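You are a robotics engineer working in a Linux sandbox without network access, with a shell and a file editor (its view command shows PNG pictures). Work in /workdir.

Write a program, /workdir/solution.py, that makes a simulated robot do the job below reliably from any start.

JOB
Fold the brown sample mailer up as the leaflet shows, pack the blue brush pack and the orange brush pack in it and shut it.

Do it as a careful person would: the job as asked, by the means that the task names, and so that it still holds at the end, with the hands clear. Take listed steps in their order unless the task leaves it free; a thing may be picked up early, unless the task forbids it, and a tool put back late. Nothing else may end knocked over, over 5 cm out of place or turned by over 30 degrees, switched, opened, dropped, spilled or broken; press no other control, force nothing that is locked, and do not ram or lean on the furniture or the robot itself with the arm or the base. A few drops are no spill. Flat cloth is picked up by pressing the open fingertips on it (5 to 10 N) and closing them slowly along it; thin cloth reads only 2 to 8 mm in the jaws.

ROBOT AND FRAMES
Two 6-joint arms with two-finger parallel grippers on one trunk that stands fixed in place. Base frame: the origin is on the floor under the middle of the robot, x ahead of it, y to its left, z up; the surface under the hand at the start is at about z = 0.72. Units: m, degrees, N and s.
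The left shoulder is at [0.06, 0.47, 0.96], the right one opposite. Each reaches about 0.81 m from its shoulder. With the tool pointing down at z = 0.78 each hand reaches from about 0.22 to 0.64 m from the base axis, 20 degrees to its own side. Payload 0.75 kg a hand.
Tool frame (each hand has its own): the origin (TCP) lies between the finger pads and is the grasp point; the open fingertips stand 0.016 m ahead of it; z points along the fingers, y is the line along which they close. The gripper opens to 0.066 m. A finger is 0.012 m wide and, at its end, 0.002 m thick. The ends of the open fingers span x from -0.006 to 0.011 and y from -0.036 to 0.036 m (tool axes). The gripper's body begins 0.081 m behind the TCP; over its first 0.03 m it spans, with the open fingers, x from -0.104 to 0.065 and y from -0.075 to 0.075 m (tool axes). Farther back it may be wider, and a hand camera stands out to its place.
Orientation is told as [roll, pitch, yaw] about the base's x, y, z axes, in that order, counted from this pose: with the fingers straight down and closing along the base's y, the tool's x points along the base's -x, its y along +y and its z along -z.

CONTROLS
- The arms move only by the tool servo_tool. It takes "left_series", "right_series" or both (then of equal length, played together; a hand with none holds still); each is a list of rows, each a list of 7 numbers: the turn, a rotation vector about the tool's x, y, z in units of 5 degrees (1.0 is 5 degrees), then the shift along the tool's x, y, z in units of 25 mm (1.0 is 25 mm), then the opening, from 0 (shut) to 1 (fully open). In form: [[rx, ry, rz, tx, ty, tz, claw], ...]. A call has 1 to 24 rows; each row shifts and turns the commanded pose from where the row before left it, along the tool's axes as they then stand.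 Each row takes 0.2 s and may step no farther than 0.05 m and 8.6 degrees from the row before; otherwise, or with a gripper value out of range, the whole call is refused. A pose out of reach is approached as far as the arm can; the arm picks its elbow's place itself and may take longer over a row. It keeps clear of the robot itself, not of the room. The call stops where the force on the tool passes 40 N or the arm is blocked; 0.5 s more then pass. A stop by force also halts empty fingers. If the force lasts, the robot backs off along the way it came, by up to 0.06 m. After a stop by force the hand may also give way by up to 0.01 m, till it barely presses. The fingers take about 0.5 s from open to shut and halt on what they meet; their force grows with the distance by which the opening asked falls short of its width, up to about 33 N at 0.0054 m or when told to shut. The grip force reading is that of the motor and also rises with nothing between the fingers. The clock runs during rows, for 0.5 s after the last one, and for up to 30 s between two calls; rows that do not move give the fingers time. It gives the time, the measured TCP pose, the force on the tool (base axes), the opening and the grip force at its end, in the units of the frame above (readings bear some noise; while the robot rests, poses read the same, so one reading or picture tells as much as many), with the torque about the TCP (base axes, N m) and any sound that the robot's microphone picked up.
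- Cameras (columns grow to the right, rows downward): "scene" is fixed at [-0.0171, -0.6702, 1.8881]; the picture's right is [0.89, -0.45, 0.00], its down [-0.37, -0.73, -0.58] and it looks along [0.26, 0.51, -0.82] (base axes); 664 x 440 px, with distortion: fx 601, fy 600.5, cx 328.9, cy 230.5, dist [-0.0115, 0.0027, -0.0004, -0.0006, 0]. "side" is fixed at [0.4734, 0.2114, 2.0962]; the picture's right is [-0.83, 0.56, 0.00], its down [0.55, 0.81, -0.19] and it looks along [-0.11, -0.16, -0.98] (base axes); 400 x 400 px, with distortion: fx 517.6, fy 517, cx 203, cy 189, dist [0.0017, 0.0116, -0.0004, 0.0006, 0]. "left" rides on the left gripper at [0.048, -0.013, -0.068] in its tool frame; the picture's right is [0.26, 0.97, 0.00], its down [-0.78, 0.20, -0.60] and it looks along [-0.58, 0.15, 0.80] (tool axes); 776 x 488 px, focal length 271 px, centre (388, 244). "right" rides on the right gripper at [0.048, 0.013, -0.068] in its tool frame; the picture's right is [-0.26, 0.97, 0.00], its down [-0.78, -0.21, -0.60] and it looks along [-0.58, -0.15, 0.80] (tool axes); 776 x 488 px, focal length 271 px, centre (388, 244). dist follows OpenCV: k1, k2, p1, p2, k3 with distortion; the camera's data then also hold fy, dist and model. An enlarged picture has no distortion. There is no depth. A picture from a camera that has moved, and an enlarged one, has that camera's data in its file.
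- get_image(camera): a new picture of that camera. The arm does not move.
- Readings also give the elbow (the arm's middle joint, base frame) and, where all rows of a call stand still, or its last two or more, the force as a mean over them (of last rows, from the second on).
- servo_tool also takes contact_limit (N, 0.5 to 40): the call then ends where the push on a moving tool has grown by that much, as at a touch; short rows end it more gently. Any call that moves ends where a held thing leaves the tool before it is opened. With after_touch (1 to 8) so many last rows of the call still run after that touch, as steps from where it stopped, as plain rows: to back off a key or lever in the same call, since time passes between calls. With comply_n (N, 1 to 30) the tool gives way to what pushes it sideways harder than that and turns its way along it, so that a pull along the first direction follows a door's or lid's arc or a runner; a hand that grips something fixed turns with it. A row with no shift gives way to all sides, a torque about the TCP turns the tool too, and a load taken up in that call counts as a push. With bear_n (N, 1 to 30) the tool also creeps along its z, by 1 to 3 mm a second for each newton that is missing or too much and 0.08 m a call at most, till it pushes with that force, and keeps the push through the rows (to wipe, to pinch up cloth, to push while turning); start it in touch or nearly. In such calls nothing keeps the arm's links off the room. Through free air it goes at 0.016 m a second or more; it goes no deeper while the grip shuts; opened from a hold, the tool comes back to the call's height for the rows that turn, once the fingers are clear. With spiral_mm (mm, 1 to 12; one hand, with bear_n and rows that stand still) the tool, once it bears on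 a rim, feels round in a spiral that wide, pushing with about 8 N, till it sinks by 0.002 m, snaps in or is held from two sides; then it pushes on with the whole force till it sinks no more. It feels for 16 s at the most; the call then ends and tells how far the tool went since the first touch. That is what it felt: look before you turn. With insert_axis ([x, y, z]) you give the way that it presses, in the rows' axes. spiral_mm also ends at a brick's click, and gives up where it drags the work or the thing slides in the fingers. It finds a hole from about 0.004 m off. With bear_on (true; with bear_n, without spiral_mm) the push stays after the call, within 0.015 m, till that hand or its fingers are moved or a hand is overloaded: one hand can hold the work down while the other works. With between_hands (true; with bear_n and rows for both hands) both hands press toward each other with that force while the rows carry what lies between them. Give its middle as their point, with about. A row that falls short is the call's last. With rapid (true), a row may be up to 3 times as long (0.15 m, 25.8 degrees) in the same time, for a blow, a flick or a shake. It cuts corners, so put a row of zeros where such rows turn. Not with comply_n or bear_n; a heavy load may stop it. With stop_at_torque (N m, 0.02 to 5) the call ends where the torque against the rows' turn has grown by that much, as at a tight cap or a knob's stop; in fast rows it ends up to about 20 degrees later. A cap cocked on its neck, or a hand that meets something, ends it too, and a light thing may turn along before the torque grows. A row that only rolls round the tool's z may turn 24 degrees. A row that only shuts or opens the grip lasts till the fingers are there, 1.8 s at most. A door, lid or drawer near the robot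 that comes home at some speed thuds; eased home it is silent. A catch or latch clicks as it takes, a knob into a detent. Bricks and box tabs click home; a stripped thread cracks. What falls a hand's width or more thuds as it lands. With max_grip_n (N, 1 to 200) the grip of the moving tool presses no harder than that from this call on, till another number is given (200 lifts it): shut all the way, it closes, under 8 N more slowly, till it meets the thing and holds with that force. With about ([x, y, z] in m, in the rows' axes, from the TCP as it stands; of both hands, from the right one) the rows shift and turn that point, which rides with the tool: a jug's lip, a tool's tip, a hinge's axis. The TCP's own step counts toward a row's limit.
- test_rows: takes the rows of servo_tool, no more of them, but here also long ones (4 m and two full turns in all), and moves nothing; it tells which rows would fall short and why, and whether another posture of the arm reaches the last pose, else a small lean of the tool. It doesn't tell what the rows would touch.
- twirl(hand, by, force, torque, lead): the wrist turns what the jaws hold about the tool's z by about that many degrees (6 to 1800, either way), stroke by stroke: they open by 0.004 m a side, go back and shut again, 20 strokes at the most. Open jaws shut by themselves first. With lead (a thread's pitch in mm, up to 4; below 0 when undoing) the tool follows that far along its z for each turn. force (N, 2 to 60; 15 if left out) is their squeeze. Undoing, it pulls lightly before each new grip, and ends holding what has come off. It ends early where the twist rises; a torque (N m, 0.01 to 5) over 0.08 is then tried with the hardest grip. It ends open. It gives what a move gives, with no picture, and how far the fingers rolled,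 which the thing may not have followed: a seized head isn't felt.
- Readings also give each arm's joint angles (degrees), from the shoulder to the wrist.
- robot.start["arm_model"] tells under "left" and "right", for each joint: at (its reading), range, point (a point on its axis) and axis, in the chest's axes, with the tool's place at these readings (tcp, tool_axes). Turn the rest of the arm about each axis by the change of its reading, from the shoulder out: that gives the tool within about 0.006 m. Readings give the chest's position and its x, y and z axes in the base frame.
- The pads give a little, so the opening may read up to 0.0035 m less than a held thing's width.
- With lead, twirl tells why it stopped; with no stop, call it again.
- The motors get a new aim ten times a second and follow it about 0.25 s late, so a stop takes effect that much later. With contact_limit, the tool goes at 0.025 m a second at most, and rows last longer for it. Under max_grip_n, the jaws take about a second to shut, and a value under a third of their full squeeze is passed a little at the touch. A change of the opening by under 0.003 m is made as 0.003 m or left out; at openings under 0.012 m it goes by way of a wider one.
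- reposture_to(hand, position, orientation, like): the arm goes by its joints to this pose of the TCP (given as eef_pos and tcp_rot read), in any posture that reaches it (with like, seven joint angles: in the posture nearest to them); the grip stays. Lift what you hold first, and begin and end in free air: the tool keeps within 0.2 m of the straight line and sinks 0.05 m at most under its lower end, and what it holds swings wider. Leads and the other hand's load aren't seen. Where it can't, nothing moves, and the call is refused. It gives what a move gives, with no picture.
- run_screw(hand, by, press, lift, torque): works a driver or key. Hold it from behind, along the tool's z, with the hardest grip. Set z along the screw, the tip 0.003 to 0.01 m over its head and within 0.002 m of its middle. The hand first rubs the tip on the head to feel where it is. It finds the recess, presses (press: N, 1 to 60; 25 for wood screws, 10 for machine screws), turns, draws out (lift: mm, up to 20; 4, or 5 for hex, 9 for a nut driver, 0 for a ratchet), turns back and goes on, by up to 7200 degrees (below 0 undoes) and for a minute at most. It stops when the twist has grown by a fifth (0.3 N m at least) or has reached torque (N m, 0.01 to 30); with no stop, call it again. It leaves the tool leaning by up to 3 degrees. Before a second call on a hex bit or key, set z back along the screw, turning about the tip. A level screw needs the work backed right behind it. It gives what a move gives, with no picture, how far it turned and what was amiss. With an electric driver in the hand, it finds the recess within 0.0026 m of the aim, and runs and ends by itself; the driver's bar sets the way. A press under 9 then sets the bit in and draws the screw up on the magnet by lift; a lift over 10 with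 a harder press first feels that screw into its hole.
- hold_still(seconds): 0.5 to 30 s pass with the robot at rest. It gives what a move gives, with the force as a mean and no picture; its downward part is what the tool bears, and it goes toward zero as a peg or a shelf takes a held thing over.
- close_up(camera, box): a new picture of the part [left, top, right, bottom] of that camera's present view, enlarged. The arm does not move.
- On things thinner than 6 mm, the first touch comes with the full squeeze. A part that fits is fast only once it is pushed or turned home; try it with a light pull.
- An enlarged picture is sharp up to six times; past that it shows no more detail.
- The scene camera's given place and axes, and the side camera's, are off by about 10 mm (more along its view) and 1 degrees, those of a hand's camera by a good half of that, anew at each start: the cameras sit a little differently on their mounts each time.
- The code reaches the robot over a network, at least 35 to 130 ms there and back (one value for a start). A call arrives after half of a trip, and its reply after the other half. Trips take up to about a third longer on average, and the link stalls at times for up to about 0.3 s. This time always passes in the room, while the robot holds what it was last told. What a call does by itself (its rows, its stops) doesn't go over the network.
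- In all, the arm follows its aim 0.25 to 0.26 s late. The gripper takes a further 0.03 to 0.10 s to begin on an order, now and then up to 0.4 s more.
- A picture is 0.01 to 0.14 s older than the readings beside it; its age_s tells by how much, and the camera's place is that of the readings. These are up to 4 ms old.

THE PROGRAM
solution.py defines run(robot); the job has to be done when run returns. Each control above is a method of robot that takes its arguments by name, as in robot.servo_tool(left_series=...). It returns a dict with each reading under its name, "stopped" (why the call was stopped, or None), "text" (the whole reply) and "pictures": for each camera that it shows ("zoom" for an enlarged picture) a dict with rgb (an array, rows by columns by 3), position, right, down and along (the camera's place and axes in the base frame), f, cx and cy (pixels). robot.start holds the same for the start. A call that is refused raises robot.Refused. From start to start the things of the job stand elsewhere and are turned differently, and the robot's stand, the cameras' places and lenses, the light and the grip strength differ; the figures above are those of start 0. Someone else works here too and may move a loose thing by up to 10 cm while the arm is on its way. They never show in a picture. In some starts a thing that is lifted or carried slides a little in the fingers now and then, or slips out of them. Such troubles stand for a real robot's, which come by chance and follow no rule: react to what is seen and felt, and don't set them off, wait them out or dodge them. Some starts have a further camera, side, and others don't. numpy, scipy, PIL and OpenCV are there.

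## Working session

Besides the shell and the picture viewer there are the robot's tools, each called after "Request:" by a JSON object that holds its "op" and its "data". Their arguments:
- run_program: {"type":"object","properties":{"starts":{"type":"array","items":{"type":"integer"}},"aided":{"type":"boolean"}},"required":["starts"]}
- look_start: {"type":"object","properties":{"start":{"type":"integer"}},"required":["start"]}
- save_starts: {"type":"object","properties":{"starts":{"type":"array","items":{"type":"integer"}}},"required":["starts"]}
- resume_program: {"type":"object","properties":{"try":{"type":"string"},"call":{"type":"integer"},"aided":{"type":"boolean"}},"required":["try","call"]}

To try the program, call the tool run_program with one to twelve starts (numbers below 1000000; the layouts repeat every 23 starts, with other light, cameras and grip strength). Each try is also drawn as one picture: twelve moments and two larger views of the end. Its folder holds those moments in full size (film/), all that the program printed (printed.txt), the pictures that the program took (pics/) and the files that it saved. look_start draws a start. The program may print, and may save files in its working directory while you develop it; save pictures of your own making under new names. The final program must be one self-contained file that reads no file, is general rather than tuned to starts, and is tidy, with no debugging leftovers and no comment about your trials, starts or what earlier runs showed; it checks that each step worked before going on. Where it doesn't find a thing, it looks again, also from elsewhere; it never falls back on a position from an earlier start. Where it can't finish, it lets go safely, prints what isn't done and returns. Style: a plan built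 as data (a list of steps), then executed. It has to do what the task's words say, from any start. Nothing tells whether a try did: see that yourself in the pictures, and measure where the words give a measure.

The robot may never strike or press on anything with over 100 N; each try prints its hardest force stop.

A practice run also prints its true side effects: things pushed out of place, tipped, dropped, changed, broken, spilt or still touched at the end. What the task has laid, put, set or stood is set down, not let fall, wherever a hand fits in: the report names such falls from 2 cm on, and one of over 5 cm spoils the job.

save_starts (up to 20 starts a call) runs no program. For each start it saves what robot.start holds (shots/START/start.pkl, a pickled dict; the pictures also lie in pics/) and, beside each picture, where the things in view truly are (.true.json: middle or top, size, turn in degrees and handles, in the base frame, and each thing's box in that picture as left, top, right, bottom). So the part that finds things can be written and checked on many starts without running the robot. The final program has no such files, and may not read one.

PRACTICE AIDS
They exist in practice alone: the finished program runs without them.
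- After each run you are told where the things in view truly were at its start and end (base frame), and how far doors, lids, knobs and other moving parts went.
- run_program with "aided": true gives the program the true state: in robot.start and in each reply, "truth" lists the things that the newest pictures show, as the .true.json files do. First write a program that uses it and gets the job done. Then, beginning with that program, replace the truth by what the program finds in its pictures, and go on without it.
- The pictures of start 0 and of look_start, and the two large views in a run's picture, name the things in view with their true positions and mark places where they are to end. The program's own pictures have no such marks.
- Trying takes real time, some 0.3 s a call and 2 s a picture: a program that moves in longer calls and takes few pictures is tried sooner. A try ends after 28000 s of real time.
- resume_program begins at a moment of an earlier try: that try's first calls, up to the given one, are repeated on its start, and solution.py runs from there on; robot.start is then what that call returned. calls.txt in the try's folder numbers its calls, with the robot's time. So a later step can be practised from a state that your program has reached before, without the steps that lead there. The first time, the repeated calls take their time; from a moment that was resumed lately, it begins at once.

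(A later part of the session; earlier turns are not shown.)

```bash
cd /workdir/dev; cat lib0.py kin.py model.py motion.py
```

```text
import numpy as np, json, pickle, cv2
from scipy.spatial.transform import Rotation as Rot
from PIL import Image
np.set_printoptions(precision=4,suppress=True,linewidth=160)
R0=np.diag([-1.,1.,-1.])
def rpy2R(r): return Rot.from_euler('xyz',r,degrees=True).as_matrix()@R0
def R2rpy(R): return Rot.from_matrix(R@R0).as_euler('xyz',degrees=True)
def rv(R): return Rot.from_matrix(R).as_rotvec()
def ex(v): return Rot.from_rotvec(v).as_matrix()
def unit(v): v=np.asarray(v,float); return v/np.linalg.norm(v)
def odd(r):
    for l in r['text'].split('\n'):
        if not l.startswith(('left_','right_','clock','chest','left joints allow','right joints allow')) and 'of its own' not in l: print('  !',l)
class Bot:
    def __init__(s,robot):
        s.r=robot; s.last=robot.start; s.cmd={}; s.claw={}
        for h in ('left','right'):
            s.cmd[h]=s.pose(h); s.claw[h]=min(1,s.last[h+'_grip_width']/0.066)
    def pose(s,h): return np.array(s.last[h+'_eef_pos']),rpy2R(s.last[h+'_tcp_rot'])
    def rows(s,h,wps,step=0.03,ang=7):
        p,R=s.cmd[h]; c=s.claw[h]; out=[]
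        for w in wps:
            p1=p if w[0] is None else np.array(w[0],float); R1=R if w[1] is None else w[1]; c1=c if len(w)<3 or w[2] is None else w[2]
            d=rv(R.T@R1); n=int(max(1,np.ceil(np.linalg.norm(p1-p)/step),np.ceil(np.degrees(np.linalg.norm(d))/ang)))
            dp=(p1-p)/n
            for i in range(n):
                out.append(list(np.degrees(d/n)/5)+list(R.T@dp/0.025)+[c1]); R=R@ex(d/n); p=p+dp
            c=c1
        s.cmd[h]=(p,R); s.claw[h]=c
        return out
    def go(s,left=None,right=None,step=0.03,ang=7,**kw):
        ser={h:s.rows(h,w,step,ang) for h,w in (('left',left),('right',right)) if w}
        n=max(len(v) for v in ser.values())
        for h,v in ser.items(): v+= [[0]*6+[v[-1][6]]]*(n-len(v))
        for i in range(0,n,24):
            s.last=s.r.servo_tool(**{h+'_series':[[float(x) for x in r] for r in v[i:i+24]] for h,v in ser.items()},**kw)
            odd(s.last)
            if 'out of reach' in s.last['text']: raise RuntimeError('short')
            if s.last['stopped']: break
        return s.last
    def err(s,h):
        p,R=s.pose(h); pc,Rc=s.cmd[h]
        return 'err mm %s deg %s F %s'%(np.round((p-pc)*1000,1),np.round(np.degrees(rv(R@Rc.T)),1),s.last[h+'_wrist_force'])
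def proj(pic,P):
    d=np.asarray(P)-pic['position']; z=d@pic['along']
    return np.stack([pic['cx']+pic['f']*(d@pic['right'])/z,pic['cy']+pic['f']*(d@pic['down'])/z],-1)
def zoom_at(robot,cam,P,half):
    pic=robot.start['pictures'][cam]; u=proj(pic,P); h,w=pic['rgb'].shape[:2]
    r=half*pic['f']/((P-pic['position'])@pic['along']); ry=r*h/w
    cx=np.clip(u[0],r,w-r); cy=np.clip(u[1],ry,h-ry)
    return robot.close_up(camera=cam,box=[int(cx-r),int(cy-ry),int(cx+r),int(cy+ry)])
def frame(z,y):
    z=unit(z); y=unit(y-z*(np.dot(y,z))); return np.stack([np.cross(y,z),y,z],1)
UP,FORE,HAND=np.hypot(.3,.06),.3,.1997
BEND=np.degrees(np.arctan2(.06,.3))
def ik(h,p,R,flip=False):
    """joint angles (6) as read, for the wrist-down posture; None if out of reach"""
    sg=1 if h=='left' else -1
    w=np.asarray(p)-HAND*R[:,2]-[.06,.47*sg,.96]
    az=np.arctan2(w[1],w[0]); r=np.hypot(w[0],w[1]); d=np.hypot(r,w[2])
    c=(d*d-UP*UP-FORE*FORE)/(2*UP*FORE)
    if abs(c)>1: return None
    e=np.arccos(c); a=np.arctan2(r,w[2])-np.arctan2(FORE*np.sin(e),UP+FORE*np.cos(e))
    F=ex([0,0,az])@ex([0,a+e,0])   # z along the forearm
    Q=F.T@R
    q6=np.arccos(np.clip(Q[2,2],-1,1)); q5=np.arctan2(Q[1,2],Q[0,2]); q7=np.arctan2(Q[2,1],-Q[2,0])
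    if flip: q5,q6,q7=q5-np.sign(q5)*np.pi,-q6,q7-np.sign(q7)*np.pi
    return np.array([-sg*np.degrees(az),np.degrees(a)-BEND,np.degrees(e)+BEND,-sg*np.degrees(q5),np.degrees(q6),-np.degrees(q7)*sg])
def fk(h,q,full=False):
    sg=1 if h=='left' else -1; a=np.radians(q); p=np.array([.06,.47*sg,.96]); R=np.eye(3); J=[]
    for ax,ang,off in (((0,0,-sg),a[0],(0,0,0)),((0,1,0),a[1],(.06,0,.3)),((0,1,0),a[2],(0,0,.3)),((0,0,-sg),a[3],(0,0,0)),((0,1,0),a[4],(0,0,HAND)),((0,0,-sg),a[5],(0,0,0))):
        J.append((p,R@ax)); R=R@ex(np.array(ax)*ang); p=p+R@off
    return (p,R,J) if full else (p,R)
def gravity(h,q):
    """torque of gravity about each joint"""
    p,R,J=fk(h,q,True); sh,el,wr=J[1][0],J[2][0],J[4][0]
    mass=[(0.79,sh+(el-sh)*0.68,1),(0.32,el+(wr-el)*0.35,2),(0.41,el+(wr-el)*0.84,3),(0.115,wr+R[:,2]*0.047,4),(0.6,p+R@[-0.012,0,-0.095],5)]
    return np.array([sum(m*np.cross(c-o,[0,0,-9.81])@ax for m,c,k in mass if k>=j) for j,(o,ax) in enumerate(J)])
from scipy.ndimage import map_coordinates, gaussian_filter1d
THICK=0.0027
def _mirror(half): return half+[(x,-y) for x,y in half[::-1]]
def _panels():
    """name -> (parent, hinge point, hinge axis, outline); mm, on the flat blank"""
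    P={'floor':(None,(0,0),(0,1),_mirror([(-51.5,93.3),(51.5,93.3)])),
       'front':('floor',(-51.5,0),(0,1),_mirror([(-51.5,90),(-113.9,90),(-113.9,11.5),(-108,10),(-103.5,4.5)])),
       'back':('floor',(51.5,0),(0,-1),_mirror([(51.5,90),(114.5,90)])),
       'lid':('back',(114.5,0),(0,-1),_mirror([(114.5,82),(214.1,82)])),
       'tuck':('lid',(214.1,0),(0,-1),_mirror([(214.1,78.6),(251,78.6),(259,77),(265.5,72.5),(270.3,66),(272,58)]))}
    for n,s in (('L',1),('R',-1)):
        def add(name,parent,y,pts): P[name+n]=(parent,(0,s*y),(s,0),[(a,s*b) for a,b in pts])
        ear=[(54.8,90),(54.8,134),(58.8,138),(96.5,138),(111,113),(112.6,90)]
        add('fear','front',90,[(-a,b) for a,b in ear]); add('bear','back',90,ear)
        add('wing','lid',82,[(117.5,82),(118.5,91),(122,101),(128,111),(136,119.5),(147,128.5),(160,137),(189.3,137),(209,82)])
        add('outer','floor',93.3,[(-52.9,93.3),(52.9,93.3),(52.9,156.3),(-52.9,156.3)])
        add('top','outer'+n,156.3,[(-48.8,156.3),(48.8,156.3),(48.6,163),(-48.6,163)])
        add('inner','top'+n,163,[(-48.6,163),(48.6,163),(46,224.8),(10,224.8),(8.5,227.8),(-8.5,227.8),(-10,224.8),(-46,224.8)])
    return P
PANELS=_panels(); NAMES=list(PANELS); HINGES=NAMES[1:]
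def rot(axis,a):
    x,y,z=axis; K=np.array([[0,-z,y],[z,0,-x],[-y,x,0.]]); return np.eye(3)+np.sin(a)*K+(1-np.cos(a))*K@K
def panel_frames(ang):
    """rotation and shift that take each panel's flat points (mid plane z=0) to the mailer's frame"""
    Rs,ts={},{}
    for n,(par,h,ax,_) in PANELS.items():
        if par is None: Rs[n],ts[n]=np.eye(3),np.array([0,0,THICK/2]); continue
        r=rot((*ax,0),np.radians(ang.get(n,0))); h=np.array([*h,0])/1000
        Rs[n]=Rs[par]@r; ts[n]=ts[par]+Rs[par]@(h-r@h)
    return np.array([Rs[n] for n in NAMES]),np.array([ts[n] for n in NAMES])
def _samples(step=5.):
    S=[]; masks=np.zeros((len(NAMES),420,480),np.uint8)
    for i,n in enumerate(NAMES):
        poly=np.array(PANELS[n][3],float)
        cv2.fillPoly(masks[i],[np.round((poly[:,::-1]+[240,130])*16).astype(np.int32)],1,shift=4)
        sgn=np.sign(np.sum(poly[:,0]*np.roll(poly[:,1],-1)-poly[:,1]*np.roll(poly[:,0],-1)))
        loops=[(poly,sgn)]
        if n=='floor': loops+=[(np.array([(-10.9,s*87.7-2.1),(10.9,s*87.7-2.1),(10.9,s*87.7+2.1),(-10.9,s*87.7+2.1)]),-1) for s in (1,-1)]
        for pl,sg in loops:
            for a,b in zip(pl,np.roll(pl,-1,0)):
                L=np.linalg.norm(b-a); d=(b-a)/L; k=max(1,int(round(L/step)))
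                for u in (np.arange(k)+.5)/k:
                    p=a+u*(b-a); hinge=-1
                    for j,m in enumerate(NAMES):
                        par,h,ax,o=PANELS[m]
                        if par and (m==n or par==n) and abs(d@ax)>.999 and abs((p-h)@[ax[1],ax[0]])<.2 and sg==sgn and pl is poly:
                            along=np.array(o)@ax
                            if along.min()<p@ax<along.max(): hinge=j
                    S.append((i,*p,*d,sg*d[1],-sg*d[0],hinge))
    S=np.array(S); z=np.zeros((len(S),1))
    return S[:,0].astype(int),np.hstack([S[:,1:3]/1000,z]),np.hstack([S[:,3:5],z]),np.hstack([S[:,5:7],z]),S[:,7].astype(int),masks
S_PANEL,S_POINT,S_DIR,S_OUT,S_HINGE,MASKS=_samples()
def hidden(P,eye,Rs,ts,own,slack=0.002):
    """which points are hidden from the eye by a panel"""
    out=np.zeros(len(P),bool); far=np.linalg.norm(P-eye,axis=1)
    for i in range(len(NAMES)):
        e=(eye-ts[i])@Rs[i]; q=(P-ts[i])@Rs[i]
        with np.errstate(all='ignore'): u=e[2]/(e[2]-q[:,2])
        ok=(u>0)&((1-u)*far>slack)&(own!=i)
        h=np.round((e+np.where(ok,u,0)[:,None]*(q-e))[:,:2]*1000+[130,240]).astype(int)
        ok&=(h>=0).all(1)&(h<[420,480]).all(1)
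        out[ok]|=MASKS[i,h[ok,0],h[ok,1]]>0
    return out
def brownness(rgb):
    g=cv2.GaussianBlur(rgb.astype(np.float32),(0,0),0.7)
    return g
import re
SAG=np.array([0,0.2,0.13,0.3,0.3,0]); PLAY=np.array([0.19,0.45,0.1,0.22,0.27,0.22]); PLAY_LOAD=np.array([0,0.1,0.1,0,0,0])
KP=np.array([2.7,4.8,4.5,1.5,2.8,0.5])
MOUNT={'left':(np.array([0.0475,-0.0126,-0.0687]),ex([-0.5440,-0.4179,1.2643])),'right':(np.array([0.0475,0.0126,-0.0674]),ex([-0.4483,-0.5819,1.7593]))}
LOW,HIGH=np.array([-170,-100,25,-171,-101,-171]),np.array([170,67,170,170,123,171])
HANDS=('left','right'); SIDE={'left':1,'right':-1}; OTHER={'left':'right','right':'left'}; TABLE=0.72
OFFLINE=False
class Short(Exception): pass
def load(h,q,F):
    p,R,J=fk(h,q,True); p=p+R[:,2]*0.016
    return np.array([np.cross(ax,p-o)@F for o,ax in J])
def attitude(body,mount):
    z=-unit(body); x=-unit(mount-z*np.dot(mount,z)); return np.stack([x,np.cross(z,x),z],1)
class Arm:
    def __init__(s,h): s.h=h; s.cal=np.zeros(12); s.side=np.zeros(6); s.offset=np.array([0,0.15,-0.1,0,0,0]); s.bear=np.zeros(3); s.shots=[]; s.cast=None
    def read(s,r):
        h=s.h; s.rp,s.rR=np.array(r[h+'_eef_pos']),rpy2R(r[h+'_tcp_rot']); told=np.delete(r[h+'_joint angles'],2); s.q=ik(h,s.rp,s.rR,told[4]<0)
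        if abs(told[4])<6 or s.q is None or abs(s.q-told).max()>3: s.q=told
        s.width=r[h+'_grip_width']*1000; s.force=np.array(r[h+'_wrist_force']); s.torque=np.array(r[h+'_wrist_torque']); s.grip=r[h+'_gripper_force']
    @property
    def pose(s): return fk(s.h,s.q+s.cal[:6])
    def camera(s,q=None):
        p,R=fk(s.h,(s.q if q is None else q)+s.cal[:6]); return R@ex(s.cal[6:9])@MOUNT[s.h][1],p+R@(MOUNT[s.h][0]+s.cal[9:12])
    def joints(s,p,R,near):
        """the joint angles for a pose that lie nearest to others"""
        Q=[q-s.cal[:6] for q in (ik(s.h,p,R,flip) for flip in (False,True)) if q is not None]
        if not Q: raise Short('%s out of reach'%s.h)
        q=min(Q,key=lambda q:np.abs(q-near).sum())
        if (q<LOW).any() or (q>HIGH).any(): raise Short('%s joint limit %s'%(s.h,q.round()))
        return q
    def between(s,start,end,u):
        """joint angles on the straight way between two poses; a nearly straight wrist turns evenly instead"""
        (p,R,_,q),(p1,R1,_,q1)=start,end; even=q+(q1-q)*u; p=p+(p1-p)*u
        if q[4]*q1[4]>0 and min(abs(q[4]),abs(q1[4]))>15 and abs(q1-q)[3]<60: return s.joints(p,R@ex(rv(R.T@R1)*u),even)
        for _ in range(2):
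            at,_,J=fk(s.h,even+s.cal[:6],True); even[:3]+=np.degrees(np.linalg.lstsq(np.array([np.cross(ax,at-o) for o,ax in J[:3]]).T,p-at,rcond=0.05)[0])
        return even
    def order(s,q):
        g=gravity(s.h,q); return q-SAG*g-s.offset+(PLAY+PLAY_LOAD*abs(g))*s.side+load(s.h,q,s.bear)/KP
class Rig:
    def __init__(s,robot):
        s.r=robot; s.heard=''; s.holder=None; s.latched=set(); s.arm={h:Arm(h) for h in HANDS}; s.T={}; s.n=0; s.take(robot.start)
        for a in s.arm.values(): a.claw=min(66,a.width); a.goal=a.pose; a.qg=a.q.copy(); a.cmd=(a.rp,a.rR); a.qc=a.q.copy()
    def take(s,r):
        s.last=r; s.heard+=''.join(re.findall('heard.*',r['text']))
        for a in s.arm.values(): a.read(r)
        s.upd(r); odd(r)
    def swing(s,h,q,depth=0):
        """go straight to these joint angles"""
        a=s.arm[h]; a.side=np.clip(a.side+(q-a.q)/0.5,-1,1); a.bear=np.zeros(3)
        try: s.aim(h,a.order(q))
        except s.r.Refused as why:
            print('   refused',why)
            if depth>1: raise Short(str(why))
            s.swing(h,(a.q+q)/2,depth+1); s.swing(h,q,depth+1)
        a.goal=fk(h,q+a.cal[:6]); a.qg=q
    def aim(s,h,q):
        a=s.arm[h]; p,R=fk(h,q); s.take(s.r.reposture_to(hand=h,position=p.tolist(),orientation=R2rpy(R).tolist(),like=[*q[:2],0,*q[2:]])); a.cmd=p,R; a.qc=q
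    def send(s,orders,rest=2,resume=True,**kw):
        """orders: hand -> list of (joint order, opening), all of one length"""
        hands=list(orders); steps=list(zip(*orders.values())); steps+=steps[-1:]*rest; slipped=False
        while steps:
            ser={h:[] for h in hands}; owner=[]; cmd={h:s.arm[h].cmd for h in hands}
            for i,step in enumerate(steps):
                ends={h:fk(h,q) for h,(q,_) in zip(hands,step)}
                n=int(1+max(max(np.linalg.norm(p-cmd[h][0])/0.046,np.linalg.norm(rv(cmd[h][1].T@R))/0.143) for h,(p,R) in ends.items()))
                if len(owner)+n>24: break
                for h,(q,c) in zip(hands,step):
                    (p,R),(p1,R1)=cmd[h],ends[h]; turn=rv(R.T@R1)/n
                    for k in range(n):
                        ser[h].append(np.round([*np.degrees(turn)/5,*R.T@(p1-p)/n/0.025,np.clip(c/66,0,1)],7).tolist()); R=R@ex(turn)
                cmd=ends; owner+=[i]*n
            before={h:(a.rp,a.rR) for h,a in s.arm.items() if h not in hands}
            s.take(s.r.servo_tool(**{h+'_series':v for h,v in ser.items()},**kw)); why=s.last['stopped']; done=owner[-1]
            if why:
                row=re.search(r'row (\d+)',why); done=owner[min(int(row[1]),len(owner))-1] if row else done
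            for h,(q,c) in zip(hands,steps[done]): a=s.arm[h]; a.cmd=cmd[h]; a.claw=c; a.qc=q
            if why and 'held thing left' in why:
                slipped=True; steps=steps[done:]*resume
                for h,pose in before.items(): a=s.arm[h]; a.cmd=pose; s.send({h:[(a.qc,a.claw)]},rest=0)
                for h in hands: s.aim(h,s.arm[h].qc)
            elif why or 'out of reach' in s.last['text']: raise Short(why)
            else: steps=steps[done+1:]
        return slipped
    def move(s,step=0.01,ang=4,free=False,soft=0.1,kw={},**paths):
        tracks={h:[] for h in paths}; at={h:(*s.arm[h].goal,s.arm[h].claw,s.arm[h].qg) for h in paths}
        for i in range(max(map(len,paths.values()))):
            to={h:w[min(i,len(w)-1)] for h,w in paths.items()}; to={h:(*w[:3],s.arm[h].joints(*w[:2],w[3] if len(w)>3 else at[h][3])) for h,w in to.items()}
            n=int(1+max(max(np.linalg.norm(p1-p)/step,np.degrees(np.linalg.norm(rv(R.T@R1)))/ang,abs(c1-c)/2000/step,abs(q1-q).max()/10) for (p,R,c,q),(p1,R1,c1,q1) in zip(at.values(),to.values())))
            for h in paths:
                tracks[h]+=[(s.arm[h].between(at[h],to[h],u),at[h][2]+(to[h][2]-at[h][2])*u) for u in np.arange(1,n+1)/n]
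            at=to
        orders={h:[] for h in paths}
        for h in paths:
            a=s.arm[h]; was=a.qg if a.bear.any() else a.q; a.goal=at[h][:2]; a.qg=at[h][3]
            for q,c in tracks[h]:
                a.side=np.clip(a.side+(q-was)/soft,-1,1); was=q; orders[h].append((a.order(q),c))
        s.send(orders,**kw)
        if free:
            for h in paths: a=s.arm[h]; a.offset+=0.3*np.clip(a.q-a.qg,-0.4,0.4)*(abs(a.side)>0.99)
    def here(s,h,shift=(0,0,0),back=0,width=None):
        a=s.arm[h]; p,R=a.goal; return p+(s.M@shift-R[:,2]*back)/1000,R,a.claw if width is None else width
    def settle(s,*hands,tol=0.001,tries=4):
        for _ in range(tries):
            todo={h:[s.here(h)] for h in hands if np.linalg.norm(s.arm[h].pose[0]-s.arm[h].goal[0])>tol}
            if not todo: break
            s.move(free=True,**todo)
    def press(s,tries=5,**forces):
        """lean on what the fingertips meet, with about this force (base axes)"""
        for _ in range(tries):
            orders={}; was={h:s.arm[h].pose[0] for h in forces}
            for h,F in forces.items():
                a=s.arm[h]; a.bear=np.array(F,float); a.side=np.clip(load(h,a.q,a.bear)/0.4,-1,1); orders[h]=[(a.order(a.q),a.claw)]
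            s.send(orders)
            for h in list(forces):
                a=s.arm[h]; a.goal=a.pose; a.qg=a.q.copy()
                if (a.pose[0]-was[h])@unit(forces[h])<0.0006: del forces[h]
            if not forces: break
    def ease(s,h,bear,width,rows=6,share=0.5,**kw):
        """gently take the weight off fingertips that stand on something"""
        a=s.arm[h]; a.goal=a.pose; a.qg=a.q.copy(); a.bear=np.array(bear,float); a.side=share*np.clip(load(h,a.q,UPWARD*5)/0.4,-1,1); dq=a.order(a.q)-a.qc
        s.send({h:[(a.qc+dq*k/rows,width) for k in range(1,rows+1)]},**kw)
    def finger(s,h,way):
        """where the tip of the finger on that side is (mm, mailer frame)"""
        a=s.arm[h]; p,R=a.pose; return (p+R@[0.004,np.sign(R[:,1]@s.M@way)*a.width/2000,0.016]-s.c)@s.M*1000
    def jaws(s,h,width,force=200): a=s.arm[h]; s.send({h:[(a.qc,width)]},max_grip_n=force)
    def wait(s,t): s.take(s.r.hold_still(seconds=t))
    def tip(s,P,body,mount,width=0,finger=None):
        R=s.M@attitude(body,np.array(mount,float)); side=0 if finger is None else np.sign(R[:,1]@s.M@finger)
        return s.c+(s.M@P-R@[4,side*width/2,16])/1000,R,width
    def on(s,panel,angles,P,body,mount,width=0,finger=None):
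        Rs,ts=panel_frames(angles); R,t=Rs[NAMES.index(panel)],ts[NAMES.index(panel)]
        return s.tip(R@P+t*1000,R@body,R@mount,width,None if finger is None else R@finger)
    # ---- development aids
    def upd(s,r):
        for t in r.get('truth') or []: s.T[t['name'].replace('brown sample mailer','').strip()]=t
    def look(s):
        m=s.T['']; g=getattr(s,'gauge',np.zeros(3)); s.M=ex([0,0,np.radians(m['yaw']+90+g[2])]); s.c=np.array([*(m['centre'][:2]+g[:2]),TABLE])
        s.ang={k:s.T[v]['now'] if v in s.T else 0 for k,v in LONG.items()}
    def keep(s,view,cam):
        s.n+=1; pickle.dump(dict(call=s.r.n,cam=cam,f=view.f,centre=view.centre,R=view.R,p=view.p,T=dict(s.T),tag=s.tag,wanted=getattr(s,'wanted',()),gauge=getattr(s,'gauge',None),arms={h:dict(q=a.q,cal=a.cal,width=a.width,cast=a.cast) for h,a in s.arm.items()},pose=pose_of(s) if hasattr(s,'c') else None,ang=dict(s.ang)),open('k%03d.pkl'%s.r.n,'wb'))
    def compare(s):
        m=s.T['']; s.gauge=np.r_[(s.c-m['centre'])[:2],(np.degrees(rv(s.M)[2])-m['yaw']-90+180)%360-180]; print('   vs truth',((s.c-m['centre'])[:2]*1000).round(1),round((np.degrees(rv(s.M)[2])-m['yaw']-90+180)%360-180,1),*[(a.cal*np.repeat([1,1,57.3,1000],3)).round(1) for a in s.arm.values()])
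    def tipnow(s,h):
        a=s.arm[h]; p,R=a.pose; return ((p+R@np.array([0.004,0,0.016])-s.c)@s.M*1000).round(0).astype(int)
    def st(s,h): a=s.arm[h]; return '%s%s F%s w%.0f'%(h[0],s.tipnow(h),(a.force@s.M).round(0).astype(int),a.width)
    def angles(s):
        m=s.T['']; A={k:s.T[v]['now'] for k,v in LONG.items() if v in s.T}; old=getattr(s,'told',{}); ch={k:v for k,v in A.items() if abs(v-old.get(k,0))>0.9}; s.told={**old,**ch}
        return ' '.join('%s=%.0f'%kv for kv in ch.items())+' |m %s %.0f t%d'%(((np.array(m['centre'])+getattr(s,'gauge',np.zeros(3))*[1,1,0]-s.c)@s.M*1000).round().astype(int)[:2],(m['yaw']+90-np.degrees(rv(s.M)[2])+180)%360-180,m['tilt'])
    def note(s,tag,*hands,**view):
        print(tag,*[s.st(h) for h in hands],s.angles(),s.r.report() if OFFLINE else '')
        if view and OFFLINE: s.r.view(tag,**view)
    def shot(s,tag,cam='scene',half=0.2,at=(0,0,60)):
        if OFFLINE: return
        if cam in('scene','side'):
            s.r.start['pictures']=s.r.start.get('pictures') or {}
            if cam not in s.r.start['pictures']: s.r.start['pictures'][cam]=s.r.get_image(camera=cam)['pictures'][cam]
            r=zoom_at(s.r,cam,s.c+s.M@at/1000,half)
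        else: r=s.r.get_image(camera=cam)
        s.upd(r); pic=r['pictures'].get('zoom') or r['pictures'][cam]; s.n+=1
        Image.fromarray(pic['rgb']).save('v%02d_%s_%s.png'%(s.n,tag,cam))
        pickle.dump(dict(pic={k:v for k,v in pic.items() if k!='rgb'},T=s.T,cam=cam,q={h:a.q for h,a in s.arm.items()},cal={h:a.cal for h,a in s.arm.items()},w={h:a.width for h,a in s.arm.items()},c=s.c,M=s.M),open('v%02d_%s_%s.pkl'%(s.n,tag,cam),'wb'))
LONG={'front':'front wall','back':'back wall','lid':'lid','tuck':'tuck flap'}
for n,s in (('L','left'),('R','right')):
    for k,v in dict(fear='front ear',bear='back ear',wing='lid wing',outer='outer wall',top='wall top',inner='inner wall').items(): LONG[k+n]=s+' '+v
sin=lambda a:np.sin(np.radians(a)); cos=lambda a:np.cos(np.radians(a))
```

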